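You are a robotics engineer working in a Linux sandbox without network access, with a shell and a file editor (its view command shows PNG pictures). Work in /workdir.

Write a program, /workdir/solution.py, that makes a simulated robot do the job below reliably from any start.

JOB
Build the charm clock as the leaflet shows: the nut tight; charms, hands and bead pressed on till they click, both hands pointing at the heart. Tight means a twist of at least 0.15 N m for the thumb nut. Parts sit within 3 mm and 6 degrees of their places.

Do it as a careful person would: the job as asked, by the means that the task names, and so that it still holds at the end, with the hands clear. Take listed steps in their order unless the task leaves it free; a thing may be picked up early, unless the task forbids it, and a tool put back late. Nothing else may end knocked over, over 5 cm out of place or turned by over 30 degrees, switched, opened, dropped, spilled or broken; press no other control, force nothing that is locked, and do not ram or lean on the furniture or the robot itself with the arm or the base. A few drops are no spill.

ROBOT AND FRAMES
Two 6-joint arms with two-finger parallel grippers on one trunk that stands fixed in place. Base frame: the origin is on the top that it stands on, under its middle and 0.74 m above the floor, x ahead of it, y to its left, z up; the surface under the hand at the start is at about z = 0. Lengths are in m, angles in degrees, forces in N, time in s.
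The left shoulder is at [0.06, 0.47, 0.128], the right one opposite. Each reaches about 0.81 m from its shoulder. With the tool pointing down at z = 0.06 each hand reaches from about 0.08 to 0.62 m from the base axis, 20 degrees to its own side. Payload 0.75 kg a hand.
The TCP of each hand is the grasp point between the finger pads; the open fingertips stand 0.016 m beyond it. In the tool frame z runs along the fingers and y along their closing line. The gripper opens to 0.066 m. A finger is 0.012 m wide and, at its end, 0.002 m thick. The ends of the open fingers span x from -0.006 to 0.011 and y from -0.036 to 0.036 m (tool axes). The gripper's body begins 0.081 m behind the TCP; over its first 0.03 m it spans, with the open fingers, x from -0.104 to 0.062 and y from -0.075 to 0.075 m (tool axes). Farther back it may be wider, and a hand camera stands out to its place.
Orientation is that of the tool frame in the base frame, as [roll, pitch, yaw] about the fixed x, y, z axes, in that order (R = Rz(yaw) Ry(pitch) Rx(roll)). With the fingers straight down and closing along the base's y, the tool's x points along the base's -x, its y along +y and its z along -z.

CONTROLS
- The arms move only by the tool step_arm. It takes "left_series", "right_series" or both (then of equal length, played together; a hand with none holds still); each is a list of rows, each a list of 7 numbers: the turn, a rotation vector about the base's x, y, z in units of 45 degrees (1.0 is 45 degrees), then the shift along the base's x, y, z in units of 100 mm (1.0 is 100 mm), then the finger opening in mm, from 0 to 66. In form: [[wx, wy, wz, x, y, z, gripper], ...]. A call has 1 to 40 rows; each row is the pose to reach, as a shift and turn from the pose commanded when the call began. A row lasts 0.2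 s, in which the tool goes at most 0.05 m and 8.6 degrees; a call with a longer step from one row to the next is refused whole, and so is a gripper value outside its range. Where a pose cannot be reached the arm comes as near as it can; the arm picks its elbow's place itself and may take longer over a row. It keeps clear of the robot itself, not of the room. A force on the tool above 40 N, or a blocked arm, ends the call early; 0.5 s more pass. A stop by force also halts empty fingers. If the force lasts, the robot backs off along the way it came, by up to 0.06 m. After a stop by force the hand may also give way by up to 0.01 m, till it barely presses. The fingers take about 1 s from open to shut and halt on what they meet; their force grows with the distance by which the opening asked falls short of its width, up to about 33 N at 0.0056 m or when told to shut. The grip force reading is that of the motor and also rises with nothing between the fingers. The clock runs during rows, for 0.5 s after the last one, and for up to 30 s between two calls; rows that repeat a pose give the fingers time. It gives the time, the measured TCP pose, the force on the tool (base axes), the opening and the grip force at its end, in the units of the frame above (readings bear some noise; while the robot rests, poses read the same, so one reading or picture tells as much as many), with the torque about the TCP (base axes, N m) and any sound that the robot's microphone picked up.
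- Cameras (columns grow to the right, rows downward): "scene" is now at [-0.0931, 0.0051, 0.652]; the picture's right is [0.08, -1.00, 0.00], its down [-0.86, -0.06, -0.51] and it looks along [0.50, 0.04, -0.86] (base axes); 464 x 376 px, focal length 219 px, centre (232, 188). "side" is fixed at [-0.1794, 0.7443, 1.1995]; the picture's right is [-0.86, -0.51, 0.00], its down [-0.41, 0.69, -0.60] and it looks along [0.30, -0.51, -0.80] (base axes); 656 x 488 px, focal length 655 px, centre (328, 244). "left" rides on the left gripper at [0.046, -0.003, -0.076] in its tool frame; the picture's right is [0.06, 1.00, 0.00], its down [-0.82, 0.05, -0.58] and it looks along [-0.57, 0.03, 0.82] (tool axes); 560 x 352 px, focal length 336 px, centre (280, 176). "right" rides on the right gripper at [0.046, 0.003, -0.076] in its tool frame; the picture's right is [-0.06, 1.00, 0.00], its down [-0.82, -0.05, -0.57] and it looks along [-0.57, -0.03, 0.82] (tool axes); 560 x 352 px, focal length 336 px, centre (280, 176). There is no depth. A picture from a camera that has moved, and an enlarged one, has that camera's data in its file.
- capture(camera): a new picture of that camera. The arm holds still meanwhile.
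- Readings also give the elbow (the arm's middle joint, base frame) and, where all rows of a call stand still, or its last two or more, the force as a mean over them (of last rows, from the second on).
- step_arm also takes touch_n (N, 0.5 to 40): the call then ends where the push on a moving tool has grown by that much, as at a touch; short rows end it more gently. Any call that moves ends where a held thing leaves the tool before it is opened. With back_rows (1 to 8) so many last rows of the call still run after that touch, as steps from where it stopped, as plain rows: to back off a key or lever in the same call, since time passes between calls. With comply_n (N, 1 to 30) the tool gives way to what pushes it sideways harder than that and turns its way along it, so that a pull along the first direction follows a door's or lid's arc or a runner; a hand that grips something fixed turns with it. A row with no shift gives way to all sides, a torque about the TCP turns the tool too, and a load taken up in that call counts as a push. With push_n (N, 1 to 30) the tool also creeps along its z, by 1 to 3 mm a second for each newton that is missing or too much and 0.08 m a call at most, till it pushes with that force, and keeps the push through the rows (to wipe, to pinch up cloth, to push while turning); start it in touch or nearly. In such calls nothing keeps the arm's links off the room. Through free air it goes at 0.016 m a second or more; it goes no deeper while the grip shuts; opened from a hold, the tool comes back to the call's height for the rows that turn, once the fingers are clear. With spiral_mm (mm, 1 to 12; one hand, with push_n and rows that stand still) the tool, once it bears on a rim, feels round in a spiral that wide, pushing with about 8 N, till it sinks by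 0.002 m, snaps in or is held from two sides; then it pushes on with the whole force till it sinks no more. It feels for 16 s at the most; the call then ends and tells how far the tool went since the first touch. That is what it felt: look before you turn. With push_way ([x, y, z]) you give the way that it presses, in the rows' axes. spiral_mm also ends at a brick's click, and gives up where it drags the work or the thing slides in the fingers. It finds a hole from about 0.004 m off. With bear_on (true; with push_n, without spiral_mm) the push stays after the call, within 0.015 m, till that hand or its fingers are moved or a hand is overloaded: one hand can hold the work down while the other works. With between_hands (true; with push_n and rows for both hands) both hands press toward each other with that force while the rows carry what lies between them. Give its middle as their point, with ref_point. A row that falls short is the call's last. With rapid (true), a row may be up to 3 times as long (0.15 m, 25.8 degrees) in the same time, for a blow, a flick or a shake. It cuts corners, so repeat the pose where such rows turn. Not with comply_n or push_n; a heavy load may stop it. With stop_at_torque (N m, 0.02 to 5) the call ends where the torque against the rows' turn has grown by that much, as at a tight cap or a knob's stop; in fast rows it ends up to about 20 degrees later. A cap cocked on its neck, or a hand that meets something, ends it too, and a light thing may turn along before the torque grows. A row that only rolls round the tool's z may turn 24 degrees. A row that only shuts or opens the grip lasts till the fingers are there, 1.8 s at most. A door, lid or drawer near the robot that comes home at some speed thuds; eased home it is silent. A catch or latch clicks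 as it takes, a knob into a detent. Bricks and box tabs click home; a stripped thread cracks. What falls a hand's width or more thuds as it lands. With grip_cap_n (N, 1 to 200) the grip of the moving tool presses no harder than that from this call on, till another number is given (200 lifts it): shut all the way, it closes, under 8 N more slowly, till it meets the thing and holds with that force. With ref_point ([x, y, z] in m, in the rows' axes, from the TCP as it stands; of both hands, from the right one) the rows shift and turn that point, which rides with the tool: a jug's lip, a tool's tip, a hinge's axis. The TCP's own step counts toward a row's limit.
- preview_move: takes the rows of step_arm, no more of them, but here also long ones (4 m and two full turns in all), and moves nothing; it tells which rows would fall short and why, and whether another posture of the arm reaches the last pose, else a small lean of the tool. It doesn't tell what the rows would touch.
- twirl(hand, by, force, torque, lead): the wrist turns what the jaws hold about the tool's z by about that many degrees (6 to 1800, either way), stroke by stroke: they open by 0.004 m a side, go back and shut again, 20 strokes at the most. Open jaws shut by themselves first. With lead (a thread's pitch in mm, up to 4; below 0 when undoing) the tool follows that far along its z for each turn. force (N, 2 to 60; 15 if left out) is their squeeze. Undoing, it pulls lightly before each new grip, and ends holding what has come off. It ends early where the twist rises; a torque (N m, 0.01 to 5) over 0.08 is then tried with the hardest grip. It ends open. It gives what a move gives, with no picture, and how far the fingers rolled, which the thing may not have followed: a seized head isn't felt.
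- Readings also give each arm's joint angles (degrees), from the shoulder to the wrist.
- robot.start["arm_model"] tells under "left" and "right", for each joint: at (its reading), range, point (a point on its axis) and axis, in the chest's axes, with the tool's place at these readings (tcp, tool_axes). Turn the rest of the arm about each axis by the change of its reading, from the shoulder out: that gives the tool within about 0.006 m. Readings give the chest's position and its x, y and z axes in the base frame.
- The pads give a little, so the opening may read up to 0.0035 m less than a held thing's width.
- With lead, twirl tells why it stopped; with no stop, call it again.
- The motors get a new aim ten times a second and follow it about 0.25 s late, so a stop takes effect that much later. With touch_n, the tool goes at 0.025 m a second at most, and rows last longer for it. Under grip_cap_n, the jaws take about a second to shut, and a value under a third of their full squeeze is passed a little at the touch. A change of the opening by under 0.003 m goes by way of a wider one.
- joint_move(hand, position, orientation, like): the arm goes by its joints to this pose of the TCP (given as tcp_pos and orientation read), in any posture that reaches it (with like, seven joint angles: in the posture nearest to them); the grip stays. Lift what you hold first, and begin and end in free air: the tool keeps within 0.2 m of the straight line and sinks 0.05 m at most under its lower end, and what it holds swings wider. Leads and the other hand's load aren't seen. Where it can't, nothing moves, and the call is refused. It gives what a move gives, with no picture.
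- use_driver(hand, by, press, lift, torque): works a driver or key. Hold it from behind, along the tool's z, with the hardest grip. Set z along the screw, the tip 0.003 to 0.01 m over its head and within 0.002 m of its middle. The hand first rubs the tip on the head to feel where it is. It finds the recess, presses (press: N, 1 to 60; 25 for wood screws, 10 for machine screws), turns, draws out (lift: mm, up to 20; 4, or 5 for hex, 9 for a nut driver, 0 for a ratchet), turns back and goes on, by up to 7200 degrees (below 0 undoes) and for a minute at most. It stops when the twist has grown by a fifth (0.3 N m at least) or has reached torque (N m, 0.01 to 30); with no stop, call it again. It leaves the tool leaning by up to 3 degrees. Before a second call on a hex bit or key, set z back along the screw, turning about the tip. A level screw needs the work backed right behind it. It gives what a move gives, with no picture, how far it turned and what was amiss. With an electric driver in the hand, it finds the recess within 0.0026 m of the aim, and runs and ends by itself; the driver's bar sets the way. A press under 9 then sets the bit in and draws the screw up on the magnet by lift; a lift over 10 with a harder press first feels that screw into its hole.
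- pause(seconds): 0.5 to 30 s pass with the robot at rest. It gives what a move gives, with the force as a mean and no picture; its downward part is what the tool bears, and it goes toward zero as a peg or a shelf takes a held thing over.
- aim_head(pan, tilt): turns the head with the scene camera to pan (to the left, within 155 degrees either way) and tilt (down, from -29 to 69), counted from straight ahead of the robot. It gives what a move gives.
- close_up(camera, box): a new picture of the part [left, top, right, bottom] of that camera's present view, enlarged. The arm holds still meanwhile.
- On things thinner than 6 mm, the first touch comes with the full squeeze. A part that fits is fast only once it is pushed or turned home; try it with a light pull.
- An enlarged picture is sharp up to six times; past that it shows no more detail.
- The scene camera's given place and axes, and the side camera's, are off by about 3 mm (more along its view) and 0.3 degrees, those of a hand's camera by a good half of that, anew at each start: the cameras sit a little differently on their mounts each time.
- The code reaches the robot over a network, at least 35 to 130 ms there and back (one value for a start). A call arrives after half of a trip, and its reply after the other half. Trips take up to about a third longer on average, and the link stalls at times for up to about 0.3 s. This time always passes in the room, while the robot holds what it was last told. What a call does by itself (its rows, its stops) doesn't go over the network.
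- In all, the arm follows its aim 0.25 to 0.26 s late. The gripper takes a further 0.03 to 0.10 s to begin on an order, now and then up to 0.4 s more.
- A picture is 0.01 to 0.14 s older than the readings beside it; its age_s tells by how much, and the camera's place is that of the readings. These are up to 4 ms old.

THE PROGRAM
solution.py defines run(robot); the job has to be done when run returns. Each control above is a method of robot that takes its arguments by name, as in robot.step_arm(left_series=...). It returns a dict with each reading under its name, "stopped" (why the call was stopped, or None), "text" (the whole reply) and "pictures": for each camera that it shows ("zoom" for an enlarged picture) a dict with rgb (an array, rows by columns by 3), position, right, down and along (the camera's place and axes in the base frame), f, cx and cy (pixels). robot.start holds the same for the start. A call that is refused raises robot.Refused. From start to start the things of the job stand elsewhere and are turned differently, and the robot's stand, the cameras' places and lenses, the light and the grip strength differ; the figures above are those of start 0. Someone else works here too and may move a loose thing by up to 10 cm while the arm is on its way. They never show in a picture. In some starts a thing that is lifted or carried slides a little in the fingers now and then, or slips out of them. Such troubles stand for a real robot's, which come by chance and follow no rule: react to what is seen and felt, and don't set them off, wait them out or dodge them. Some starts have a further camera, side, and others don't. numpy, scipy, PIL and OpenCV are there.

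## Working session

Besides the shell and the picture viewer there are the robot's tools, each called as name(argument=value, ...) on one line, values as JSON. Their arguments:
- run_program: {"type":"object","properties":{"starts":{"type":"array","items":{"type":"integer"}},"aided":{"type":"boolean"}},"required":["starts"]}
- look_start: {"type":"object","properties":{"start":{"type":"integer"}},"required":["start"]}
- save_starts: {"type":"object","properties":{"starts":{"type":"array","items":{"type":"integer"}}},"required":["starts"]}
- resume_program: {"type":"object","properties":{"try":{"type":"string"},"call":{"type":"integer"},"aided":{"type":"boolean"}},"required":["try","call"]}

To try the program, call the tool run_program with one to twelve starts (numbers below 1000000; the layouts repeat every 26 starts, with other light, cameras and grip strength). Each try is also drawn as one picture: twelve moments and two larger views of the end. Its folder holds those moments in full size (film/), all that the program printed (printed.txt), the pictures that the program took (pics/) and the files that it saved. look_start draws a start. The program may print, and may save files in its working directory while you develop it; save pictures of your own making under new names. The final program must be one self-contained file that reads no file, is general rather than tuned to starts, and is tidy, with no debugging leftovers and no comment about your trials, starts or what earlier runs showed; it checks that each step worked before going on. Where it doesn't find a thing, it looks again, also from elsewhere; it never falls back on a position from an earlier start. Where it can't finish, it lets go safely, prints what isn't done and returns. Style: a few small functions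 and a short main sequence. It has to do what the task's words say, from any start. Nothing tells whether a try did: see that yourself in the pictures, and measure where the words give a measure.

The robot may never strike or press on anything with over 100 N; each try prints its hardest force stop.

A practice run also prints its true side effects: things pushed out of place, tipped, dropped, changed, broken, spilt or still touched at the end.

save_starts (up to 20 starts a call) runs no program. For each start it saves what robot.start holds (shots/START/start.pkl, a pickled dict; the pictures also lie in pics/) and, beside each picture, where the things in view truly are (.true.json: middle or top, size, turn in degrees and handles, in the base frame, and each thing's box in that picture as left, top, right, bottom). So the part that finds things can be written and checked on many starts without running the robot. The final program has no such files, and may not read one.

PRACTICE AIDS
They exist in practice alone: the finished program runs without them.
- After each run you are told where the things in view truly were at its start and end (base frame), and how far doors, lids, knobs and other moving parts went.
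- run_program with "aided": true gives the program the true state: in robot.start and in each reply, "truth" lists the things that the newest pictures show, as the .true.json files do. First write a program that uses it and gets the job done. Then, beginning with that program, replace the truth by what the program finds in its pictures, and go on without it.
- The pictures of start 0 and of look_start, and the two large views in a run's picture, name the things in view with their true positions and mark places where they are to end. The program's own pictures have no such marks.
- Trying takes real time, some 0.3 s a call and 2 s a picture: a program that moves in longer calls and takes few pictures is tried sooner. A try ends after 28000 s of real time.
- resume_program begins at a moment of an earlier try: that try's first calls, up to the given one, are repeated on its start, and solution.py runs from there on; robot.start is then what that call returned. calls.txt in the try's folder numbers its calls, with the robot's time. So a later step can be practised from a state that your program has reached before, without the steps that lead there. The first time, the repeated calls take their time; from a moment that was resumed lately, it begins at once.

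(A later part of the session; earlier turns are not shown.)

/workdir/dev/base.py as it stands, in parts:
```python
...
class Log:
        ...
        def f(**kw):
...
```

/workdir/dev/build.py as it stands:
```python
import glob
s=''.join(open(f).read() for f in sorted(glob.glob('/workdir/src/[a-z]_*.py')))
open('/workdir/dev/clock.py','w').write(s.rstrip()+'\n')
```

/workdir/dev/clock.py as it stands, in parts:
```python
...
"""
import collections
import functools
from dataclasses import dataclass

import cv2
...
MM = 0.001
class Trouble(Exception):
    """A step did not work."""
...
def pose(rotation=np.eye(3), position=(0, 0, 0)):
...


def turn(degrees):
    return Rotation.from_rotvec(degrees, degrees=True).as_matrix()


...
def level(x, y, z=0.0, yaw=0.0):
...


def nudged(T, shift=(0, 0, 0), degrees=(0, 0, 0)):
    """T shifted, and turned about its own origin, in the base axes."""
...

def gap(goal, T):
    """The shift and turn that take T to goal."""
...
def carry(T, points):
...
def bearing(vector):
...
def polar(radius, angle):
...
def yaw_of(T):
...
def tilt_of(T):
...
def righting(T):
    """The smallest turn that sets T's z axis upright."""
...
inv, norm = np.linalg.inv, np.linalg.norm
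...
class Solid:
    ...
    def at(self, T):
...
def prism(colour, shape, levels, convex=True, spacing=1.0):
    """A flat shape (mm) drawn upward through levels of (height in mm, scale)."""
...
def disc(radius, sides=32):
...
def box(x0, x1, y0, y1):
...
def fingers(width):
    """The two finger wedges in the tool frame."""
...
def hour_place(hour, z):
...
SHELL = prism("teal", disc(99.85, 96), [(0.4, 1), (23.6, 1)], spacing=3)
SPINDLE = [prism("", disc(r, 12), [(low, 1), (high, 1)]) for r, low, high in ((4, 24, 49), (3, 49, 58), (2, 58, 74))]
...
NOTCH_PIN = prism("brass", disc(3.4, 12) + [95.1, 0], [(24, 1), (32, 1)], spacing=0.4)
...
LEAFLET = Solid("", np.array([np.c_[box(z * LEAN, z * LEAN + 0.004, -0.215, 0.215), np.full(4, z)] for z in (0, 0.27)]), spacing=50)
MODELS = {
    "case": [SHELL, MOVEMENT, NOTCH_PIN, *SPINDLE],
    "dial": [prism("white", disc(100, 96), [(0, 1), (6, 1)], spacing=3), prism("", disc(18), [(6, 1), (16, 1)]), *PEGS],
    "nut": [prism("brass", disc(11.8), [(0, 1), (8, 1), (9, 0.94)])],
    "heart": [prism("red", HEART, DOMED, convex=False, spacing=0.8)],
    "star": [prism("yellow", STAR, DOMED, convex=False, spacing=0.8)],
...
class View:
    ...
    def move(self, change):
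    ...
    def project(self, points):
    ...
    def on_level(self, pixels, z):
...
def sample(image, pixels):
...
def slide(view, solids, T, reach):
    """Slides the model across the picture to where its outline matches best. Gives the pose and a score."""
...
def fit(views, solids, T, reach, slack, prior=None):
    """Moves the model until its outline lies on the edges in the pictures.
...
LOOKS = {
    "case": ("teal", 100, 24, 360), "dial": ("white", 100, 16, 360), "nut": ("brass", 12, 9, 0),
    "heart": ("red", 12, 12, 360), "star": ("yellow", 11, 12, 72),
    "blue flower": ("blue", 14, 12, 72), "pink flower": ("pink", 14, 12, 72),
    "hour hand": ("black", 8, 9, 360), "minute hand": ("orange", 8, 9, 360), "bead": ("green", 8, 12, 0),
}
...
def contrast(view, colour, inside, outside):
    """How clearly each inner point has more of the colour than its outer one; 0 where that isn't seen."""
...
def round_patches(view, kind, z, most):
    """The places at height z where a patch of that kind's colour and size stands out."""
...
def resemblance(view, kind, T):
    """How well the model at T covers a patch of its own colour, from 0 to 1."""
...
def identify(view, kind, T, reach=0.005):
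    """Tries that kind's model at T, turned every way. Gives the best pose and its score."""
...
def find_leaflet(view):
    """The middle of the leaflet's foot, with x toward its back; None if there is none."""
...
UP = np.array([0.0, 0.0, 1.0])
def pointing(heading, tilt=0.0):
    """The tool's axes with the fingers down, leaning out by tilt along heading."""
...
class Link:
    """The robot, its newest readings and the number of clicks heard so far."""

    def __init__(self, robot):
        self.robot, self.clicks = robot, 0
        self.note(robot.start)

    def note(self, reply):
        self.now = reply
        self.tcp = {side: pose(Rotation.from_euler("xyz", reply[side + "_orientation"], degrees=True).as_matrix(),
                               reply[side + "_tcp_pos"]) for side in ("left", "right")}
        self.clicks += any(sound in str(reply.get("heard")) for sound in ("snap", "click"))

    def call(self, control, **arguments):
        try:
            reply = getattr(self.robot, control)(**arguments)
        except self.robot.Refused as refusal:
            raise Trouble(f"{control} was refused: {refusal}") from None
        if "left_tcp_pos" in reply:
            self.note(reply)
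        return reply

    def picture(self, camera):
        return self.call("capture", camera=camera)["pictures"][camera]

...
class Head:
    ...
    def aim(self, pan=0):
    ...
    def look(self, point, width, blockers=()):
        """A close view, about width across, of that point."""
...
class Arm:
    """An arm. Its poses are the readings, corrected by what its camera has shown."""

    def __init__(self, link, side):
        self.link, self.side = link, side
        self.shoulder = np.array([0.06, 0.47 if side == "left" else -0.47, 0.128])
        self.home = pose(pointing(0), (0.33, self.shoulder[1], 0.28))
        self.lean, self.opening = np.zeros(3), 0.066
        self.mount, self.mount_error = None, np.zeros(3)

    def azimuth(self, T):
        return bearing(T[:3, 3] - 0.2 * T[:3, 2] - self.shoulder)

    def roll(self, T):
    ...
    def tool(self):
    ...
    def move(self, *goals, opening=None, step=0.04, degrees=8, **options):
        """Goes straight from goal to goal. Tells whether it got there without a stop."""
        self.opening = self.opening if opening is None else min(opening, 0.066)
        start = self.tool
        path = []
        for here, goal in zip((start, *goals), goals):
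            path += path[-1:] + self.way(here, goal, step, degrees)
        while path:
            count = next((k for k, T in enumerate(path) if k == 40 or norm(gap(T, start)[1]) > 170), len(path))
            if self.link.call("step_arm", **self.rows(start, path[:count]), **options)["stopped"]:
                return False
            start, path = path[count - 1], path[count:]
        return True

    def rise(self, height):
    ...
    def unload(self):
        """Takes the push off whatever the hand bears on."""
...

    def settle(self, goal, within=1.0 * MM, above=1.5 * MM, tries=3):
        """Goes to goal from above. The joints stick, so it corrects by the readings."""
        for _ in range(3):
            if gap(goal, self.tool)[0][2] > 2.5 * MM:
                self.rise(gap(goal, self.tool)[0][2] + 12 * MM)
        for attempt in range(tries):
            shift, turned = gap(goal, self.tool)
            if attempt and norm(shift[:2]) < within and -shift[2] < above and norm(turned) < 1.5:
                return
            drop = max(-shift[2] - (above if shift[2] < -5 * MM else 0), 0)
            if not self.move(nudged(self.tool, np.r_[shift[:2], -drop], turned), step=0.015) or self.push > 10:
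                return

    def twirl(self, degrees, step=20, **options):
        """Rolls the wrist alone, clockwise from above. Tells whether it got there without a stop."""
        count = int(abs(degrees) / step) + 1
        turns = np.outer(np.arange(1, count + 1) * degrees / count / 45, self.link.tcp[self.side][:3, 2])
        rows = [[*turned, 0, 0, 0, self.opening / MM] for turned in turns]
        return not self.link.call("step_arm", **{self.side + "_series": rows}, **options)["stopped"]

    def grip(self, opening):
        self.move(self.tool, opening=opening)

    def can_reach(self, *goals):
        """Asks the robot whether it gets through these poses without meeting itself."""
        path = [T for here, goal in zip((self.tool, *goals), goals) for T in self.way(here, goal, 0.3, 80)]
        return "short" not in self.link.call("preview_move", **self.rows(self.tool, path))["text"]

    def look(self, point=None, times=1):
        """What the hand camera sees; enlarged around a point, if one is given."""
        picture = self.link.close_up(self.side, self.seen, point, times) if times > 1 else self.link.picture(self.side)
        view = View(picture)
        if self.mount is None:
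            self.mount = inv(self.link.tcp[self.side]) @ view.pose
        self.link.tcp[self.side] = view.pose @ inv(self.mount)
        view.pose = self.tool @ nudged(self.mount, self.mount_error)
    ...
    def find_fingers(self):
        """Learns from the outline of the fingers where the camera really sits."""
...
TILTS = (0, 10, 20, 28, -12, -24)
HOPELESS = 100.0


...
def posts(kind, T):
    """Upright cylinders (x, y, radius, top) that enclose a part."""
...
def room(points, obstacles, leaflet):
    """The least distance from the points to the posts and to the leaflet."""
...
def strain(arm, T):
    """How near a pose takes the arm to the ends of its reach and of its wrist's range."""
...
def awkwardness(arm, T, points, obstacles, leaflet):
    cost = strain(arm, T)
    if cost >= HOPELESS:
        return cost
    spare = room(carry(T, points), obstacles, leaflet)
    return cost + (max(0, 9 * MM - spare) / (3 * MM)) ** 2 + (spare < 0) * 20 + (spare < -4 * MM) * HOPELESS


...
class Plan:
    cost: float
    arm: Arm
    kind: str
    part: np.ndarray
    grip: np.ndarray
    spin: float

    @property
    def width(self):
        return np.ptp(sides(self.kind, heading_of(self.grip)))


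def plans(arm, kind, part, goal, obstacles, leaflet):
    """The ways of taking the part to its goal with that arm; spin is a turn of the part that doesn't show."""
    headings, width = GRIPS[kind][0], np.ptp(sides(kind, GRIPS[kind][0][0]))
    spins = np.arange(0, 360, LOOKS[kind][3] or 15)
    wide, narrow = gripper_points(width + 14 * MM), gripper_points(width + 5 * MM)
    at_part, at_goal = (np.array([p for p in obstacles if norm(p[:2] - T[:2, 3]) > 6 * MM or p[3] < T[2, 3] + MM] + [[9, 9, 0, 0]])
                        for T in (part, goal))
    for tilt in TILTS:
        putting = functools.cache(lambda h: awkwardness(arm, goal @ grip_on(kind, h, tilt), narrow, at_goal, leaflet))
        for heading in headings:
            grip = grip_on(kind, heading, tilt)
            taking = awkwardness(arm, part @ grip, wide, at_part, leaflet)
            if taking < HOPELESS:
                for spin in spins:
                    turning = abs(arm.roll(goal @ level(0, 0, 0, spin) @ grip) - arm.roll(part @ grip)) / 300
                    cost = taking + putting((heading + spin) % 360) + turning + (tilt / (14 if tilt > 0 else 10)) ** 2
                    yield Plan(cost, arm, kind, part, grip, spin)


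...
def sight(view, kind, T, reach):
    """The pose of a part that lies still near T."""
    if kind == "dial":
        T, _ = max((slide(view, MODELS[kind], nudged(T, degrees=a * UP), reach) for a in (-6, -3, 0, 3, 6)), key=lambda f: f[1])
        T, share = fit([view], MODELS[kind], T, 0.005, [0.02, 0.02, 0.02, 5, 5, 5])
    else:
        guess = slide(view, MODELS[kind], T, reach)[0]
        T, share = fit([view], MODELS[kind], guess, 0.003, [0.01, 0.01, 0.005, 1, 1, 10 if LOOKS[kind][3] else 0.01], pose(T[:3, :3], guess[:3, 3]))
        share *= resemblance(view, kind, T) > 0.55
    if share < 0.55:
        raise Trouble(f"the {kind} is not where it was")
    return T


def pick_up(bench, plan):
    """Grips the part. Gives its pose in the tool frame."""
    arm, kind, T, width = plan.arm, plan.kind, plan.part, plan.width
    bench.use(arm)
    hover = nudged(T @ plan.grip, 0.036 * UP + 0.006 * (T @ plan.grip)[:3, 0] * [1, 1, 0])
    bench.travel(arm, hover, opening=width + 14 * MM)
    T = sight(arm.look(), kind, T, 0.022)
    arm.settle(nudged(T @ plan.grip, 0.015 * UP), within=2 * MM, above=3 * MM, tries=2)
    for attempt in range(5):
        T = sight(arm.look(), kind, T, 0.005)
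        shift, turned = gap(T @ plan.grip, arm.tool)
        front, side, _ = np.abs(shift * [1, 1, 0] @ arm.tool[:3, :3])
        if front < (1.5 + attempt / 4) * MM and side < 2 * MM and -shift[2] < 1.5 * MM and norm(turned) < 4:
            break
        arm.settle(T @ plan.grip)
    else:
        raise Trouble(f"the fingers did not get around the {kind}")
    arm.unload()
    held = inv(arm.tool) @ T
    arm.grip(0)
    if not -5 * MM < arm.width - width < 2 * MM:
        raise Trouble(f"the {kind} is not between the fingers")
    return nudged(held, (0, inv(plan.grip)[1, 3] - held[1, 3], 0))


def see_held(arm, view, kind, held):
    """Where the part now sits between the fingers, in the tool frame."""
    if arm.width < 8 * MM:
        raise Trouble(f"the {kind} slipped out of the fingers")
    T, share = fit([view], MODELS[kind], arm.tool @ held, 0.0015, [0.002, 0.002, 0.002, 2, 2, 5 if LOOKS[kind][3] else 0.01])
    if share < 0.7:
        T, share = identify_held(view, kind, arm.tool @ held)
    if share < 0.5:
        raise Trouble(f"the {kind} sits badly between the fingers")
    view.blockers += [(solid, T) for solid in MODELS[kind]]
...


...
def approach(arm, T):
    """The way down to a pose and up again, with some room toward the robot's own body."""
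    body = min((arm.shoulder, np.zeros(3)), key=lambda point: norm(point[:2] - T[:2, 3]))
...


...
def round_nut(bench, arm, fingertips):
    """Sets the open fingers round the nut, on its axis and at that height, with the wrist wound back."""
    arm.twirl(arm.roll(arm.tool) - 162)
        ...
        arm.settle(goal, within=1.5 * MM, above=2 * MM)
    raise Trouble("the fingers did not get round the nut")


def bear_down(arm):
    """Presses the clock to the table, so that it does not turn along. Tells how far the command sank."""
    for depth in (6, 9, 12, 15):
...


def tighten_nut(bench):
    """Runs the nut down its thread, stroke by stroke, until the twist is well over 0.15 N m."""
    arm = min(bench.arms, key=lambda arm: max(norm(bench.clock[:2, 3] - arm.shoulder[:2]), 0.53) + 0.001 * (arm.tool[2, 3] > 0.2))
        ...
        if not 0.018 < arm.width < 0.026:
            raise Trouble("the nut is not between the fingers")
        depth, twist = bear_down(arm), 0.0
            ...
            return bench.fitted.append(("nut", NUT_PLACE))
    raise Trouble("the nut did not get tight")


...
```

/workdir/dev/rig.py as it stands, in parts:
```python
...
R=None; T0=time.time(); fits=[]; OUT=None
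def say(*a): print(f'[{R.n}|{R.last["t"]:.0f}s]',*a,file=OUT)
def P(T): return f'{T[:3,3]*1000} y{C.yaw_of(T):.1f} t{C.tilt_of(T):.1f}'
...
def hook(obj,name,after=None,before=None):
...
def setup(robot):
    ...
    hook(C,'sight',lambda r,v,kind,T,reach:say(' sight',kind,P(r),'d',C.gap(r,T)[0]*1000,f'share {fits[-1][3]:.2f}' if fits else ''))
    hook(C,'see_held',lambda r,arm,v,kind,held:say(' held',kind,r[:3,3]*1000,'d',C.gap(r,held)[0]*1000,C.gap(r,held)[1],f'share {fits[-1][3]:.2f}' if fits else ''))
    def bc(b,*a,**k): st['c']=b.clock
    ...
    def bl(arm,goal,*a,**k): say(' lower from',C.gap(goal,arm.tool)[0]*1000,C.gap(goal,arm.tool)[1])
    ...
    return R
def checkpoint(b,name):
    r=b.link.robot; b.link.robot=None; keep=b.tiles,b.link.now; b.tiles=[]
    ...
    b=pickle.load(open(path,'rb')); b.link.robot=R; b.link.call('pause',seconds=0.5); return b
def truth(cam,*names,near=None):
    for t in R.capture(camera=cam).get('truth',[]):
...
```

```bash
cd /workdir && cp -r src src_old1 && python3 - <<'E'
import re
p='src/e_robot.py'; s=open(p).read()
s=s.replace('''    """The robot, its newest readings and the number of clicks heard so far."""''','''    """The robot, its newest readings, and how many parts have been heard to click on and not to pop off."""''')
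s=s.replace('''                               reply[side + "_tcp_pos"]) for side in ("left", "right")}
        self.clicks += any(sound in str(reply.get("heard")) for sound in ("snap", "click"))
''','''                               reply[side + "_tcp_pos"]) for side in ("left", "right")}
''')
s=s.replace('''            self.note(reply)
        return reply
''','''            self.note(reply)
        heard = str(reply.get("heard"))
        self.clicks += heard.count("snap") + heard.count("click") - heard.count("pop")
        return reply
''')
s=s.replace('''        self.mount, self.mount_error = None, np.zeros(3)
''','''        self.mount, self.mount_error = None, np.zeros(3)
        self.load, self.held, self.mishaps = None, None, []
''')
s=s.replace('''    """An arm. Its poses are the readings, corrected by what its camera has shown."""''','''    """An arm. Its poses are the readings, corrected by what its camera has shown.

    load is the plan for the part in its fingers, and held that part's pose in the tool frame.
    """''')
s=s.replace('''        """Goes straight from goal to goal. Tells whether it got there without a stop."""''','''        """Goes straight from goal to goal. Tells whether it got there without a stop or a click."""''')
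s=s.replace('''        start = self.tool
        path = []
''','''        start, clicks, path = self.tool, self.link.clicks, []
''')
s=s.replace('''            start, path = path[count - 1], path[count:]
        return True
''','''            start, path = path[count - 1], path[count:]
        return self.link.clicks == clicks
''')
a=s.index('    def settle('); b=s.index('    def twirl(')
s=s[:a]+'''    def settle(self, goal, within=1.0 * MM, above=1.5 * MM, below=2.5 * MM, tries=3):
        """Goes to goal from above. The joints stick, so it corrects by the readings, and turns no more than it must."""
        for _ in range(3):
            if gap(goal, self.tool)[0][2] > below:
                self.rise(gap(goal, self.tool)[0][2] + 12 * MM)
        for attempt in range(tries):
            shift, turned = gap(goal, self.tool)
            if attempt and norm(shift[:2]) < within and -shift[2] < above:
                return
            drop = max(-shift[2] if shift[2] > -5 * MM else -0.9 * shift[2] - above / 2, 0)
            turned *= drop > 10 * MM or norm(turned) > 2
            if not self.move(nudged(self.tool, np.r_[shift[:2], -drop], turned), step=0.015) or self.push > 10:
                return

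'''+s[b:]
s=s.replace('''    def grip(self, opening):
        self.move(self.tool, opening=opening)
''','''    def grip(self, opening):
        self.move(self.tool, opening=opening)

    def let_go(self):
        """Eases the push without pulling at the part, opens a little and rises."""
        if self.push > 6:
            self.rise(0.4 * self.push * MM)
        self.grip(max(self.width, 0.01) + 7 * MM)
        self.load = None
        self.rise(0.04)

    def holding_at(self, T, height=0.0):
        """The tool's pose that takes the held part to T, or that far above it."""
        return nudged(T @ inv(self.held), height * UP)
''')
open(p,'w').write(s)

p='src/f_planning.py'; s=open(p).read()
s=s.replace('''    spare = room(carry(T, points), obstacles, leaflet)
''','''    spare = room(carry(T, points), obstacles, leaflet)
    cost += 3 * sum(norm(shift[:2]) < 0.03 and norm(turned) < 15 for shift, turned in (gap(T, M) for M in arm.mishaps))
''')
open(p,'w').write(s)
E
cat > src/g_bench.py <<'E'


# ---------------------------------------------------------------- what is known about the table

@dataclass(eq=False)
class Step:
    name: str
    kind: str
    place: np.ndarray


# The leaflet's steps in their order: each part and its place on the clock.
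CHARMS = [("heart", 12), ("star", 3), ("star", 6), ("star", 9),
          *(("blue flower", hour) for hour in (1, 4, 7, 10)), *(("pink flower", hour) for hour in (2, 5, 8, 11))]
STEPS = [*(Step(kind, kind, level(0, 0, z * MM)) for kind, z in (("dial", 24), ("nut", 40))),
         *(Step(f"{kind} at {hour}", kind, hour_place(hour, 30 * MM)) for kind, hour in CHARMS),
         *(Step(kind, kind, level(0, 0, z * MM)) for kind, z in (("hour hand", 49), ("minute hand", 58), ("bead", 67)))]
TILES = [(0.47, 0.45), (0.47, 0.0), (0.47, -0.45), (0.14, 0.34), (0.14, 0.0), (0.14, -0.34)]


class Bench:
    """The robot's arms and head, the clock with the steps done so far, and the loose parts."""

    def __init__(self, robot):
        self.link = Link(robot)
        self.head, self.arms = Head(self.link), [Arm(self.link, side) for side in ("right", "left")]
        self.clock, self.leaflet, self.table = None, None, None
        self.done, self.nut_started, self.loose, self.trued = [], False, {}, set()

    @property
    def left_to_do(self):
        return [step for step in STEPS if step not in self.done]

    def clock_model(self):
        return [SHELL, NOTCH_PIN, *SPINDLE, *(solid.at(step.place) for step in self.done for solid in MODELS[step.kind])]

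    def obstacles(self):
        found = [[*self.clock[:2, 3], radius * MM, top * MM] for radius, top in ((100, 26), (18, 40), (8, 76))]
        found += [[*(self.clock @ hour_place(hour, 0))[:2, 3], 3 * MM, 33 * MM] for hour in range(12)]
        things = [(step.kind, self.clock @ step.place) for step in self.done[1:]]
        things += [(kind, T) for kind, poses in self.loose.items() for T in poses]
        return np.array(found + [post for kind, T in things for post in posts(kind, T)])

    def nearest_arm(self, T):
        return min(self.arms, key=lambda arm: arm.distance(T))

    def travel(self, arm, goal, opening=None):
        """Up, across and down to goal, well clear of the spindle, the leaflet and the robot's trunk."""
        start, ends = arm.tool, []
        load = OVERHANG.get(arm.load and arm.load.kind, 0)
        passes_spindle = self.clock is None or any(
            norm(start[:2, 3] * s + goal[:2, 3] * (1 - s) - self.clock[:2, 3]) < 0.06 + load for s in np.linspace(0, 1, 30))
        for T in (start, goal):
            x = max(T[0, 3], 0.15)
            if self.leaflet is not None:
                x = min(x, T[0, 3] - carry(inv(self.leaflet), T[:3, 3])[0] - 0.06 - load)
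            over = nudged(T, max((0.112 if passes_spindle else 0.08) - T[2, 3], 0) * UP)
            ends.append([over] + [nudged(over, (x - T[0, 3], 0, 0))] * bool(abs(x - T[0, 3]) > 0.01))
        path = [T for T in ends[0] + ends[1][::-1] if min(norm(gap(T, end)[0]) for end in (start, goal)) > 2 * MM]
        if not arm.move(*path, goal, opening=opening):
            raise Trouble("the arm was stopped on its way")

    def park(self, *arms):
        for arm in arms or self.arms:
            if norm(gap(arm.home, arm.tool)[0]) > 0.04:
                self.travel(arm, arm.home)

    def hover(self, arm, point, height):
        """Takes the hand camera over that point, or as near as the arm reaches."""
        toward = point[:2] - arm.shoulder[:2]
        point = arm.shoulder[:2] + toward * min(1 - 0.05 / norm(toward), 0.54 / norm(toward))
        self.travel(arm, pose(pointing(bearing(toward), 10), (*point, height)), opening=0.066)
        return arm.look()

    def use(self, arm):
        """Clears the way for that arm; before its first work it learns its lean from the clock."""
        self.park(*(other for other in self.arms if other is not arm))
        if arm.side not in self.trued and self.done:
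            self.see_clock(arm, self.hover(arm, self.clock[:3, 3], 0.16), 0.03)
            self.trued.add(arm.side)

    def see_clock(self, arm, view, reach):
        """Fits the clock in a hand camera's view. Since it stands level, any slant is the arm's lean."""
        model = self.clock_model()
        marks = [solid for solid in model if norm(solid.middle[:2]) > 0.06]
        T = slide(view, model, self.clock, reach)[0]
        T = fit([view], model, T, 0.002 + reach / 6, [0.02, 0.02, 0.01, 100 * reach, 100 * reach, 0.1])[0]
        yaw = max(np.arange(-15, 15, 1.5), key=lambda a: slide(view, marks, T @ level(0, 0, 0, a), MM)[1] - abs(a) / 150)
        T, share = fit([view], model, T @ level(0, 0, 0, yaw), 0.002, [0.003, 0.003, 0.003, 1, 1, 1.5])
        if share < 0.7 or tilt_of(T) > 10 or abs(T[2, 3]) > 0.025 or slide(view, marks, T, MM)[1] < 0.25:
            if reach < 0.03:
                return self.see_clock(arm, view, 0.03)
            raise Trouble("the clock is not where it was")
        before = arm.tool
        arm.lean = arm.lean + turn([0, 0, -arm.azimuth(before)]) @ righting(T)
        self.clock = arm.tool @ inv(before) @ T

    def follow_clock(self, view):
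        """Small corrections from close by, where the fingers hide most of the pegs."""
        T, share = fit([view], self.clock_model(), self.clock, 0.002, [0.002, 0.002, 0.001, 0.1, 0.1, 0.2])
        if share > 0.6:
            self.clock = level(*T[:3, 3], yaw_of(T))

    def find_big(self, kind, z=0.0):
        """The case or the dial, by the head camera."""
        for pan in (0, 30, -30):
            whole = self.head.aim(pan)
            whole.blockers = [(LEAFLET, self.leaflet)] * (self.leaflet is not None)
            for T in round_patches(whole, kind, z, 3):
                T, share = (find_dial if kind == "dial" else find_case)(self.head.look(T[:3, 3], 0.31), T)
                if share > 0.7:
                    return T
        raise Trouble(f"the {kind} was not found")

    def find_clock(self):
        self.park()
        if self.leaflet is None:
            self.leaflet = find_leaflet(self.head.aim())
        T = self.find_big("dial", 0.024) if self.done else self.find_big("case")
        self.clock, self.loose = level(*T[:2, 3], 0, yaw_of(T)), {}

    def table_views(self):
        """Ever more pictures in which a loose part may show, each with the height at which it would lie."""
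        clock = [(solid, self.clock) for solid in self.clock_model()] + [(LEAFLET, self.leaflet)] * (self.leaflet is not None)
        on_clock = [pair for pair in clock if pair[0].middle[2] > 0.031]
        for pan in (0, 35, -35):
            whole = self.head.aim(pan)
            self.table = self.table if pan else whole
            points = [turn([0, 0, pan]) @ (x, y, 0) for x, y in TILES]
            yield [(self.head.look(point, 0.37 + 0.38 * x, clock), 0.0) for point, (x, _) in zip(points, TILES)]
            if not pan:
                yield [(self.head.look(self.clock[:3, 3], 0.26, on_clock), 0.03)]
        for arm in self.arms:
            for x, y in ((0.25, 0.3), (0.45, 0.3), (0.45, 0.05), (0.22, 0.05)):
                view = self.hover(arm, np.array([x, y * np.sign(arm.shoulder[1])]), 0.2)
                view.blockers += clock
                yield [(view, 0.0)]
            self.park(arm)

    def survey(self, needed):
        """Looks for all the loose parts, and goes on looking until there is one of the needed kind."""
        self.park()
        wanted = collections.Counter(step.kind for step in self.left_to_do if step.kind != "nut" or not self.nut_started)
        wanted -= collections.Counter(arm.load.kind for arm in self.arms if arm.load)
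        self.loose = {kind: [] for kind in wanted}
        for views in self.table_views():
            missing = [kind for kind in wanted if len(self.loose[kind]) < wanted[kind]]
            found = [(score, kind, T, z) for kind in missing for view, z in views for T, score in spot(view, kind, z)]
            for score, kind, T, z in sorted(found, key=lambda f: -f[0]):
                taken = any(norm(T[:2, 3] - other[:2, 3]) < 0.014 for poses in self.loose.values() for other in poses)
                if taken or len(self.loose[kind]) == wanted[kind]:
                    continue
                if len(views) > 1 and (score < 0.66 or "hand" in kind):
                    T, score = identify(self.head.look(T[:3, 3], 0.2), kind, T)
                if score > 0.6:
                    self.loose[kind].append(level(*T[:2, 3], z, yaw_of(T)))
            if needed is None or self.loose[needed]:
                return
        raise Trouble(f"no loose {needed} was found")

    def free_spot(self, kind, arms, near):
        """A bare place on the table where these arms work with ease."""
        radius, obstacles = max(0.04, OVERHANG.get(kind, 0) + 0.005), self.obstacles()
        patch = np.vstack([np.c_[disc(r, 60), np.zeros(60)] for r in np.arange(0, radius, 0.004)])

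        def cost(T):
            colours = sample(self.table.rgb, self.table.project(carry(T, patch))[None])[0]
            usual = np.median(colours, 0)
            clutter = norm(colours - usual, axis=1).max() / norm(usual)
            crowded = room(carry(T, patch), obstacles, self.leaflet) < 0.01 or norm(T[:2, 3] - self.clock[:2, 3]) < 0.165
            reach = sum(max(0, abs(arm.distance(T) - 0.4) - 0.1) ** 2 for arm in arms) / 0.06 ** 2
            return (clutter / 0.15) ** 2 + HOPELESS * crowded + reach + 3 * norm(T[:2, 3] - near[:2, 3])

        return min((level(x, y) for x in np.arange(0.15, 0.46, 0.025) for y in np.arange(-0.4, 0.41, 0.025)), key=cost)
E
cat > src/h_steps.py <<'E'


# ---------------------------------------------------------------- taking and putting

def sight(view, kind, T, reach):
    """The pose of a part that lies still near T."""
    if kind == "dial":
        T, _ = max((slide(view, MODELS[kind], nudged(T, degrees=a * UP), reach) for a in (-6, -3, 0, 3, 6)), key=lambda f: f[1])
        T, share = fit([view], MODELS[kind], T, 0.005, [0.02, 0.02, 0.02, 5, 5, 5])
    else:
        guess = view.on_level(view.project(slide(view, MODELS[kind], T, reach)[0][:3, 3]), T[2, 3])
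        slack = [0.01, 0.01, 0.003, 1, 1, 10 if LOOKS[kind][3] else 0.01]
        T, share = fit([view], MODELS[kind], pose(T[:3, :3], guess), 0.003, slack)
        share *= resemblance(view, kind, T) > 0.55
    if share < 0.55:
        raise Trouble(f"the {kind} is not where it was")
    return T


def pick_up(bench, plan):
    arm, kind, T = plan.arm, plan.kind, plan.part
    bench.use(arm)
    hover = nudged(T @ plan.grip, 0.036 * UP + 0.006 * (T @ plan.grip)[:3, 0] * [1, 1, 0])
    bench.travel(arm, hover, opening=plan.width + 14 * MM)
    T = sight(arm.look(), kind, T, 0.022)
    arm.settle(nudged(T @ plan.grip, 0.015 * UP), within=2 * MM, above=5 * MM, below=8 * MM, tries=2)
    for attempt in range(5):
        T = sight(arm.look(), kind, T, 0.005)
        shift, turned = gap(T @ plan.grip, arm.tool)
        front, side, _ = np.abs(shift * [1, 1, 0] @ arm.tool[:3, :3])
        if front < (1.5 + attempt / 4) * MM and side < 2 * MM and -shift[2] < 1.5 * MM and norm(turned) < 4:
            break
        arm.settle(T @ plan.grip)
    else:
        raise Trouble(f"the fingers did not get around the {kind}")
    arm.unload()
    held = inv(arm.tool) @ T
    arm.grip(0)
    if not -5 * MM < arm.width - plan.width < 2 * MM:
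        raise Trouble(f"the {kind} is not between the fingers")
    arm.load, arm.held = plan, nudged(held, (0, inv(plan.grip)[1, 3] - held[1, 3], 0))
    bench.loose[kind] = [T for T in bench.loose[kind] if T is not plan.part]


def see_held(arm, view):
    """Finds where the part now sits between the fingers."""
    kind, T = arm.load.kind, arm.tool @ arm.held
    if arm.width < 8 * MM:
        raise Trouble(f"the {kind} slipped out of the fingers")
    T, share = fit([view], MODELS[kind], T, 0.0015, [0.002, 0.002, 0.002, 0.7, 0.7, 3 if LOOKS[kind][3] else 0.01])
    if share < 0.7:
        T = slide(view, MODELS[kind], arm.tool @ arm.held, 0.008)[0]
        T, share = fit([view], MODELS[kind], T, 0.003, [0.005, 0.005, 0.005, 8, 8, 10 if LOOKS[kind][3] else 0.01])
    if share < 0.5:
        raise Trouble(f"the {kind} sits badly between the fingers")
    view.blockers += [(solid, T) for solid in MODELS[kind]]
    view.mask, arm.held = None, inv(arm.tool) @ T


def lower(arm, T, force):
    """Lowers the held part toward T until it clicks or bears with that force."""
    for _ in range(25):
        shift, turned = gap(arm.holding_at(T), arm.tool)
        step = np.r_[shift[:2] * 0.6 * (arm.push < 6), -3.5 * MM]
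        if not arm.move(nudged(arm.tool, step)) or arm.push > force or shift[2] > 4 * MM:
            return


def line_up(bench, arm, place):
    """Takes the held part to just above the tip of its peg or of the spindle."""
    tip = 6 * MM if norm(place[:2, 3]) > 0.01 else 74 * MM - place[2, 3]
    bench.travel(arm, arm.holding_at(bench.clock @ place, max(tip + 0.03, 0.05)))
    view, clicks = arm.look(), bench.link.clicks
    see_held(arm, view)
    bench.see_clock(arm, view, 0.012)
    for attempt in range(4):
        arm.settle(arm.holding_at(bench.clock @ place, tip + 5 * MM), above=3 * MM, below=4 * MM)
        if bench.link.clicks != clicks:
            return
        view = arm.look()
        see_held(arm, view)
        bench.follow_clock(view)
        shift, turned = gap(bench.clock @ place, arm.tool @ arm.held)
        if -shift[2] < tip + 11 * MM and norm(shift[:2]) < 1.8 * MM and norm(turned) < 3:
            return


def set_down(bench, arm, T):
    kind = arm.load.kind
    bench.travel(arm, arm.holding_at(T, 0.02))
    lower(arm, T, 5)
    bench.loose.setdefault(kind, []).append(level(*(arm.tool @ arm.held)[:2, 3], T[2, 3], yaw_of(T)))
    arm.let_go()


def approach(arm, T):
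    """The way down to a pose and up again, with some room toward the robot's own body."""
    body = min((arm.shoulder, np.zeros(3)), key=lambda point: norm(point[:2] - T[:2, 3]))
    inward = (body - T[:3, 3]) * [1, 1, 0]
    over = nudged(T, 0.055 * UP)
    return over, nudged(T, 0.01 * (inward / norm(inward) - 0.5 * UP)), over


def all_plans(bench, kind, parts, goal):
    obstacles = bench.obstacles()
    return sorted((plan for part in parts for arm in bench.arms for plan in plans(arm, kind, part, goal, obstacles, bench.leaflet)
                   if plan.cost < HOPELESS), key=lambda plan: plan.cost)


def first_feasible(candidates):
    refused = set()
    for plan in candidates:
        arm, ends = plan.arm, (plan.part @ plan.grip, plan.goal @ level(0, 0, 0, plan.spin) @ plan.grip)
        keys = [(arm.side, *T.round(4).flat) for T in ends]
        if refused.isdisjoint(keys):
            refused.update(key for key, T in zip(keys, ends) if not arm.can_reach(*approach(arm, T)))
            if refused.isdisjoint(keys):
                return plan


def relay_plan(bench, kind, goal):
    """The first leg of a way by a free spot, where the part is gripped anew. Its cost is that of both legs."""
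    part = min(bench.loose[kind], key=lambda T: norm(T[:2, 3] - goal[:2, 3]))
    spot, candidates = bench.free_spot(kind, [bench.nearest_arm(T) for T in (part, goal)], goal), []
    for yaw in range(0, LOOKS[kind][3] or 1, 45):
        stop = spot @ level(0, 0, 0, yaw)
        for onward in all_plans(bench, kind, [stop], goal)[:1]:
            candidates += [replace(plan, cost=plan.cost + onward.cost + DETOUR) for plan in all_plans(bench, kind, [part], stop)]
    return first_feasible(sorted(candidates, key=lambda plan: plan.cost))


def fetch(bench, step):
    """Picks up a part for that step, with a grip that also suits its place. Gives the arm."""
    kind = step.kind
    if not bench.loose.get(kind):
        bench.survey(kind)
    plan = first_feasible(all_plans(bench, kind, bench.loose[kind], bench.clock @ step.place))
    if kind != "dial" and (plan is None or plan.cost > 2 * DETOUR):
        relay = relay_plan(bench, kind, bench.clock @ step.place)
        if relay and (plan is None or relay.cost < plan.cost):
            pick_up(bench, relay)
            set_down(bench, relay.arm, relay.goal @ level(0, 0, 0, relay.spin))
            plan = first_feasible(all_plans(bench, kind, bench.loose[kind], bench.clock @ step.place))
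    if plan is None:
        raise Trouble(f"the {kind} is out of reach")
    pick_up(bench, plan)
    return plan.arm


# ---------------------------------------------------------------- the steps

def watch_dial(bench, arm):
    """Finds where the dial sits between the fingers, by the head camera."""
    body = prism("", box(-104, 66, -78, 78), [(-200, 1), (-60, 1)], spacing=50)
    T = arm.tool @ arm.held
    view = bench.head.look(T[:3, 3], 0.3, [(solid, arm.tool) for solid in (body, *fingers(arm.width))])
    arm.held = inv(arm.tool) @ sight(view, "dial", T, 0.015)


def pin_shows(bench, dial):
    """Whether the case's pin stands in the dial's notch."""
    pin, *beside = (carry(dial, np.c_[polar(np.arange(93, 98) * MM, a), np.full(5, 7 * MM)]) for a in (0, 6, -6))
    view = bench.head.look(pin[2], 0.1)
    return min(contrast(view, "brass", pin, side).mean() for side in beside) > 0.2


def seat_dial(bench, step):
    bench.loose = {"dial": [bench.find_big("dial", 0.004)]}
    arm, seat = fetch(bench, step), bench.clock @ step.place
    origin = arm.load.part
    bench.travel(arm, arm.holding_at(seat, 0.075))
    for height, within in ((0.057, 3 * MM), (0.056, 1.0 * MM), (0.014, 1.5 * MM)):
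        for attempt in range(4):
            watch_dial(bench, arm)
            shift, turned = gap(seat, arm.tool @ arm.held)
            if norm(shift[:2]) < within and norm(turned) < 0.8 and -shift[2] < height + 4 * MM:
                break
            arm.settle(arm.holding_at(seat, height), within=0.7 * MM, above=2 * MM, slant=0.5)
    lower(arm, seat, 10)
    arm.unload()
    nearest = bench.nearest_arm(seat)
    if nearest.distance(seat) > 0.56:
        toward = (nearest.shoulder - seat[:3, 3]) * [1, 1, 0] / nearest.distance(seat)
        arm.move(nudged(arm.tool, toward * min(nearest.distance(seat) - 0.55, 0.04)), step=0.008)
    arm.let_go()
    bench.park()
    dial = bench.find_big("dial", 0.024)
    bench.clock = level(*dial[:2, 3], 0, yaw_of(dial))
    if not pin_shows(bench, dial):
        bench.loose = {"dial": [dial]}
        set_down(bench, fetch(bench, step), origin)
        raise Trouble("the notch missed the pin")


def start_nut(bench, step):
    arm = fetch(bench, step)
    place = step.place @ level(0, 0, 0, arm.load.spin)
    line_up(bench, arm, place)
    lower(arm, bench.clock @ place, 7)
    if gap(bench.clock @ place, arm.tool @ arm.held)[0][2] < -14 * MM:
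        raise Trouble("the nut did not go down the spindle")
    arm.let_go()
    bench.nut_started = True


def round_nut(bench, arm, fingertips):
    """Sets the open fingers round the nut, on its axis and at that height, with the wrist wound back."""
    arm.twirl(arm.roll(arm.tool) - 162)
    for attempt in range(7):
        bench.see_clock(arm, arm.look(), 0.01)
        goal = pose(pointing(arm.azimuth(arm.tool) + 162), carry(bench.clock, (fingertips + 15.6 * MM) * UP)) @ level(-MM, 0)
        shift, turned = gap(goal, arm.tool)
        if norm(shift[:2]) < (2 + attempt / 5) * MM and -2 * MM < shift[2] < 2.5 * MM and norm(turned[:2]) < 1.5:
            return
        arm.settle(goal, within=1.5 * MM, above=2 * MM, slant=1.0)
    raise Trouble("the fingers did not get round the nut")


def bear_down(arm):
    """Presses the clock to the table, so that it does not turn along. Tells how far the command sank."""
    for depth in (6, 9, 12, 15):
        arm.move(nudged(arm.tool, -(6 if depth == 6 else 3) * MM * UP))
        if arm.push > 9:
            break
    return depth * MM


def stroke(arm):
    """Turns the gripped nut as far as the wrist goes or the nut lets it, and opens. Tells the twist that it took."""
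    depth, twist = bear_down(arm), 0.0
    if not arm.twirl(324, stop_at_torque=0.1):
        depth = bear_down(arm)
        for _ in range(5):
            if twist < 0.32 and arm.roll(arm.tool) > -166:
                arm.twirl(5)
                twist = max(twist, arm.twist)
    arm.move(nudged(arm.tool, 6 * MM * UP))
    arm.move(nudged(arm.tool, (depth - 3 * MM) * UP), opening=0.046)
    return twist


def fasten_nut(bench, step):
    """Runs the nut down its thread, stroke by stroke, until the twist is well over 0.15 N m."""
    if not bench.nut_started:
        start_nut(bench, step)
    arm = min(bench.arms, key=lambda arm: max(arm.distance(bench.clock), 0.53) + 0.001 * (arm.tool[2, 3] > 0.2))
    bench.use(arm)
    above = nudged(bench.clock @ pose(pointing(0)), 0.095 * UP)
    bench.travel(arm, pose(pointing(arm.azimuth(above) + arm.roll(arm.tool)), above[:3, 3]), opening=0.046)
    for count in range(12):
        round_nut(bench, arm, max(48.5 - count, 44.5) * MM)
        arm.grip(0)
        if not 0.018 < arm.width < 0.026:
            bench.nut_started = arm.width > 0.012
            raise Trouble("the nut is not between the fingers")
        if stroke(arm) >= 0.24:
            arm.rise(0.04)
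            return
    raise Trouble("the nut did not get tight")


def press_fit(bench, step):
    """Presses a charm, a hand or the bead on until it clicks."""
    arm = fetch(bench, step)
    place = step.place @ level(0, 0, 0, arm.load.spin)
    for attempt in range(3):
        clicks = bench.link.clicks
        line_up(bench, arm, place)
        if bench.link.clicks == clicks:
            lower(arm, bench.clock @ place, 20)
        if bench.link.clicks > clicks:
            return arm.let_go()
        arm.unload()
    raise Trouble(f"the {step.name} did not click")
E
cat > src/i_main.py <<'E'


# ---------------------------------------------------------------- the whole job

def likeness_in_place(bench):
    """How well each part that was pressed on shows in its place, by the head camera."""
    view, scores = bench.head.look(bench.clock[:3, 3] + 0.03 * UP, 0.24), {}
    for step in bench.done[2:]:
        view.blockers = [(solid, bench.clock @ other.place) for other in bench.done
                         if other.place[2, 3] > step.place[2, 3] for solid in MODELS[other.kind]]
        view.mask = None
        scores[step] = resemblance(view, step.kind, slide(view, MODELS[step.kind], bench.clock @ step.place, 0.002)[0])
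    return scores


def take_stock(bench):
    """Frees the hands, finds the clock anew and takes back the steps whose parts have popped off."""
    for arm in bench.arms:
        arm.unload()
        if not arm.opening and (arm.load is None or arm.width < 8 * MM):
            arm.let_go()
    bench.find_clock()
    popped = len(bench.done[2:]) - bench.link.clicks
    if popped > 0:
        scores = likeness_in_place(bench)
        bench.done = [step for step in bench.done if step not in sorted(scores, key=scores.get)[:popped]]
    for arm in bench.arms:
        if arm.load and arm.load.kind == "dial":
            set_down(bench, arm, arm.load.part)
        elif arm.load:
            bench.survey(None)
            spot = bench.free_spot(arm.load.kind, [arm], arm.load.part)
            set_down(bench, arm, min((spot @ level(0, 0, 0, yaw) for yaw in range(0, 360, 30)),
                                     key=lambda T: strain(arm, arm.holding_at(T)) + abs(arm.roll(arm.holding_at(T))) / 300))
    bench.park()


def build(bench):
    """Works through the leaflet; after a trouble it takes stock and tries again."""
    troubles, unsure = collections.Counter(), True
    while bench.left_to_do or unsure:
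        step = (bench.left_to_do or STEPS[-1:])[0]
        try:
            if unsure:
                take_stock(bench)
                unsure = False
                continue
            {"dial": seat_dial, "nut": fasten_nut}.get(step.kind, press_fit)(bench, step)
            bench.done.append(step)
            unsure = step.kind in ("nut", "bead") or len(bench.done[2:]) > bench.link.clicks
        except Trouble as trouble:
            print(f"{step.name}: {trouble}")
            troubles[step] += 1
            if troubles[step] == 8:
                return
            for arm in bench.arms:
                arm.mishaps.append(arm.tool)
            unsure = True


def withdraw(bench):
    """Puts back what is still in the fingers and takes the hands clear."""
    for arm in bench.arms:
        with contextlib.suppress(Trouble):
            if arm.load:
                set_down(bench, arm, arm.load.part)
        with contextlib.suppress(Trouble):
            if not arm.opening:
                arm.let_go()
            bench.park(arm)


def run(robot):
    bench = Bench(robot)
    with contextlib.suppress(Trouble):
        bench.park()
        for arm in bench.arms:
            arm.find_fingers()
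    build(bench)
    withdraw(bench)
    left = [step.name for step in bench.left_to_do]
    print("Not done: " + ", ".join(left) if left else "The clock is built.")
E
python3 - <<'E'
p='/workdir/src/a_geometry.py'; s=open(p).read()
s=s.replace("import collections\nimport functools\nfrom dataclasses import dataclass","import collections\nimport contextlib\nimport functools\nfrom dataclasses import dataclass, replace")
open(p,'w').write(s)
p='/workdir/src/e_robot.py'; s=open(p).read()
s=s.replace("below=2.5 * MM, tries=3","below=2.5 * MM, slant=2.0, tries=3").replace("norm(turned) > 2\n","norm(turned) > slant\n")
s=s.replace('''    def azimuth(self, T):''','''    def distance(self, T):
        return norm(T[:2, 3] - self.shoulder[:2])

    def azimuth(self, T):''')
open(p,'w').write(s)
p='/workdir/src/f_planning.py'; s=open(p).read()
s=s.replace("HOPELESS = 100.0\n",'OVERHANG = {"dial": 0.11, "hour hand": 0.05, "minute hand": 0.07}\nHOPELESS, DETOUR = 100.0, 5.0\n')
s=s.replace("    part: np.ndarray\n","    part: np.ndarray\n    goal: np.ndarray\n").replace("Plan(cost, arm, kind, part, grip, spin)","Plan(cost, arm, kind, part, goal, grip, spin)")
open(p,'w').write(s)

p='/workdir/dev/rig.py'; s=open(p).read()
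a=s.index("    hook(C,'see_held'"); b=s.index("    def bc(")
s=s[:a]+'''    def bh(arm,*a): st['h']=arm.held
    hook(C,'see_held',lambda r,arm,v:say(' held',arm.load.kind,arm.held[:3,3]*1000,'d',C.gap(arm.held,st['h'])[0]*1000,C.gap(arm.held,st['h'])[1],f'share {fits[-1][3]:.2f}' if fits else '','SLID'*int(np.linalg.norm(C.gap(arm.held,st['h'])[0])>0.0025 or np.linalg.norm(C.gap(arm.held,st['h'])[1])>6)),bh)
'''+s[b:]
a=s.index("    def bl(")
b=s.index("    return R\n")
s=s[:a]+'''    def bl(arm,T,*a,**k): say(' lower from',C.gap(arm.holding_at(T),arm.tool)[0]*1000,C.gap(arm.holding_at(T),arm.tool)[1])
    hook(C,'lower',lambda r,arm,T,*a,**k:say(' lowered to',C.gap(arm.holding_at(T),arm.tool)[0]*1000,C.gap(arm.holding_at(T),arm.tool)[1],f'F{arm.push:.0f}'),bl)
    hook(C,'set_down',None,lambda b,arm,T:say('SET_DOWN',arm.load.kind,P(T)))
    hook(C,'pin_shows',lambda r,b,T:say('pin_shows',r,P(T)))
    hook(C,'stroke',lambda r,arm:say(f'stroke twist {r:.2f}'))
    hook(C,'take_stock',None,lambda b:say('TAKE_STOCK clicks',b.link.clicks,'done',len(b.done)))
    def pre(b,step): say('STEP',step.name,f'real {time.time()-T0:.0f}s'); checkpoint(b,f'c{R.n}',quiet=True)
    for n in ('seat_dial','fasten_nut','press_fit'): hook(C,n,lambda r,b,step:say('DONE',step.name),pre)
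    hook(C.Link,'call',lambda r,l,c,**k:(r.get('stopped') or r.get('heard') not in(None,'snap')) and c=='step_arm' and 'torque grew' not in str(r.get('stopped')) and say('EVENT',r.get('heard'),r.get('stopped')))
'''+s[b:]
a=s.index("def checkpoint"); b=s.index("def truth(")
s=s[:a]+'''def checkpoint(b,name,quiet=False):
    r=b.link.robot; b.link.robot=None; keep=b.link.now,b.done
    b.link.now={k:v for k,v in b.link.now.items() if k!='pictures'}; b.done=[C.STEPS.index(s) for s in b.done]
    views=[v for v in (b.table,getattr(b.head,'whole',None),*(getattr(a,'seen',None) for a in b.arms)) if v is not None]
    store=[(v,v.rgb,v.maps,v.mask) for v in views]
    for v in views: v.maps={}; v.mask=None; v.rgb=v.rgb.astype(np.float16) if v is b.table else None
    os.makedirs('ck',exist_ok=True); pickle.dump(b,open(f'ck/{name}.pkl','wb')); b.link.robot=r; b.link.now,b.done=keep
    for v,*x in store[::-1]: v.rgb,v.maps,v.mask=x
    if not quiet: say('CHECKPOINT',name,'call',R.n,f'real {time.time()-T0:.0f}s')
def restore(path):
    b=pickle.load(open(path,'rb')); b.link.robot=R; b.done=[C.STEPS[i] for i in b.done]
    if b.table is not None: b.table.rgb=b.table.rgb.astype(np.float32)
    b.link.call('pause',seconds=0.5); return b
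'''+s[b:]
open(p,'w').write(s)
E
cat > dev/full.py <<'E'
from rig import *
@guarded
def run(robot):
    C.run(robot)
E
python3 dev/build.py && python3 -c "
import sys; sys.path.insert(0,'dev'); import clock, rig" && python3 -m pyflakes dev/clock.py; ./use.sh full; df -h /workdir | tail -1; du -sh runs
```

```text
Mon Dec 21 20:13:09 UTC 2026
/dev/vda        252G  2.1G   80G   3% /
469M	runs
python3.13: No module named pyflakes
```

```bash
cd /workdir && python3 - <<'E'
p='/workdir/src/h_steps.py'; s=open(p).read()
a=s.index("def fetch("); b=s.index("# ---------------------------------------------------------------- the steps")
s=s[:a]+'''def fetch(bench, kind, goal):
    """Picks up a part of that kind, with a grip that also suits its goal. Gives the arm."""
    if not bench.loose.get(kind):
        bench.survey(kind)
    plan = first_feasible(all_plans(bench, kind, bench.loose[kind], goal))
    if kind != "dial" and (plan is None or plan.cost > 2 * DETOUR):
        relay = relay_plan(bench, kind, goal)
        if relay and (plan is None or relay.cost < plan.cost):
            pick_up(bench, relay)
            set_down(bench, relay.arm, relay.goal @ level(0, 0, 0, relay.spin))
            plan = first_feasible(all_plans(bench, kind, bench.loose[kind], goal))
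    if plan is None:
        raise Trouble(f"the {kind} is out of reach")
    pick_up(bench, plan)
    return plan.arm


'''+s[b:]
s=s.replace('''    arm, seat = fetch(bench, step), bench.clock @ step.place
    origin = arm.load.part
''','''    origin, seat = bench.loose["dial"][0], bench.clock @ step.place
    arm = fetch(bench, "dial", seat)
''')
s=s.replace("set_down(bench, fetch(bench, step), origin)",'set_down(bench, fetch(bench, "dial", origin), origin)')
s=s.replace("arm = fetch(bench, step)","arm = fetch(bench, step.kind, bench.clock @ step.place)")
open(p,'w').write(s)
E
python3 dev/build.py; cat > dev/sum.py <<'E'
"""summary of runs: python3 dev/sum.py 027 028 ..."""
import sys,glob,re
for a in sys.argv[1:]:
  for d in sorted(glob.glob(f'/workdir/runs/{a}*')):
    try: L=open(d+'/out.txt').read().split('\n')
    except Exception: continue
    print('=====',d.split('/')[-1],'done',sum('] DONE' in l for l in L),'lowers',sum('lower from' in l for l in L),'relay/aside',sum('SET_DOWN' in l for l in L),L[-2][:60])
    seen=None
    for l in L:
        if re.search(r'EVENT|SLID|Traceback|Error|!! (press_fit|seat_dial|fasten_nut|take_stock)|pin_shows False',l) or 'out of reach, ' in l and 0: print('  ',l[:170])
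E
```

```text
(no output)
```

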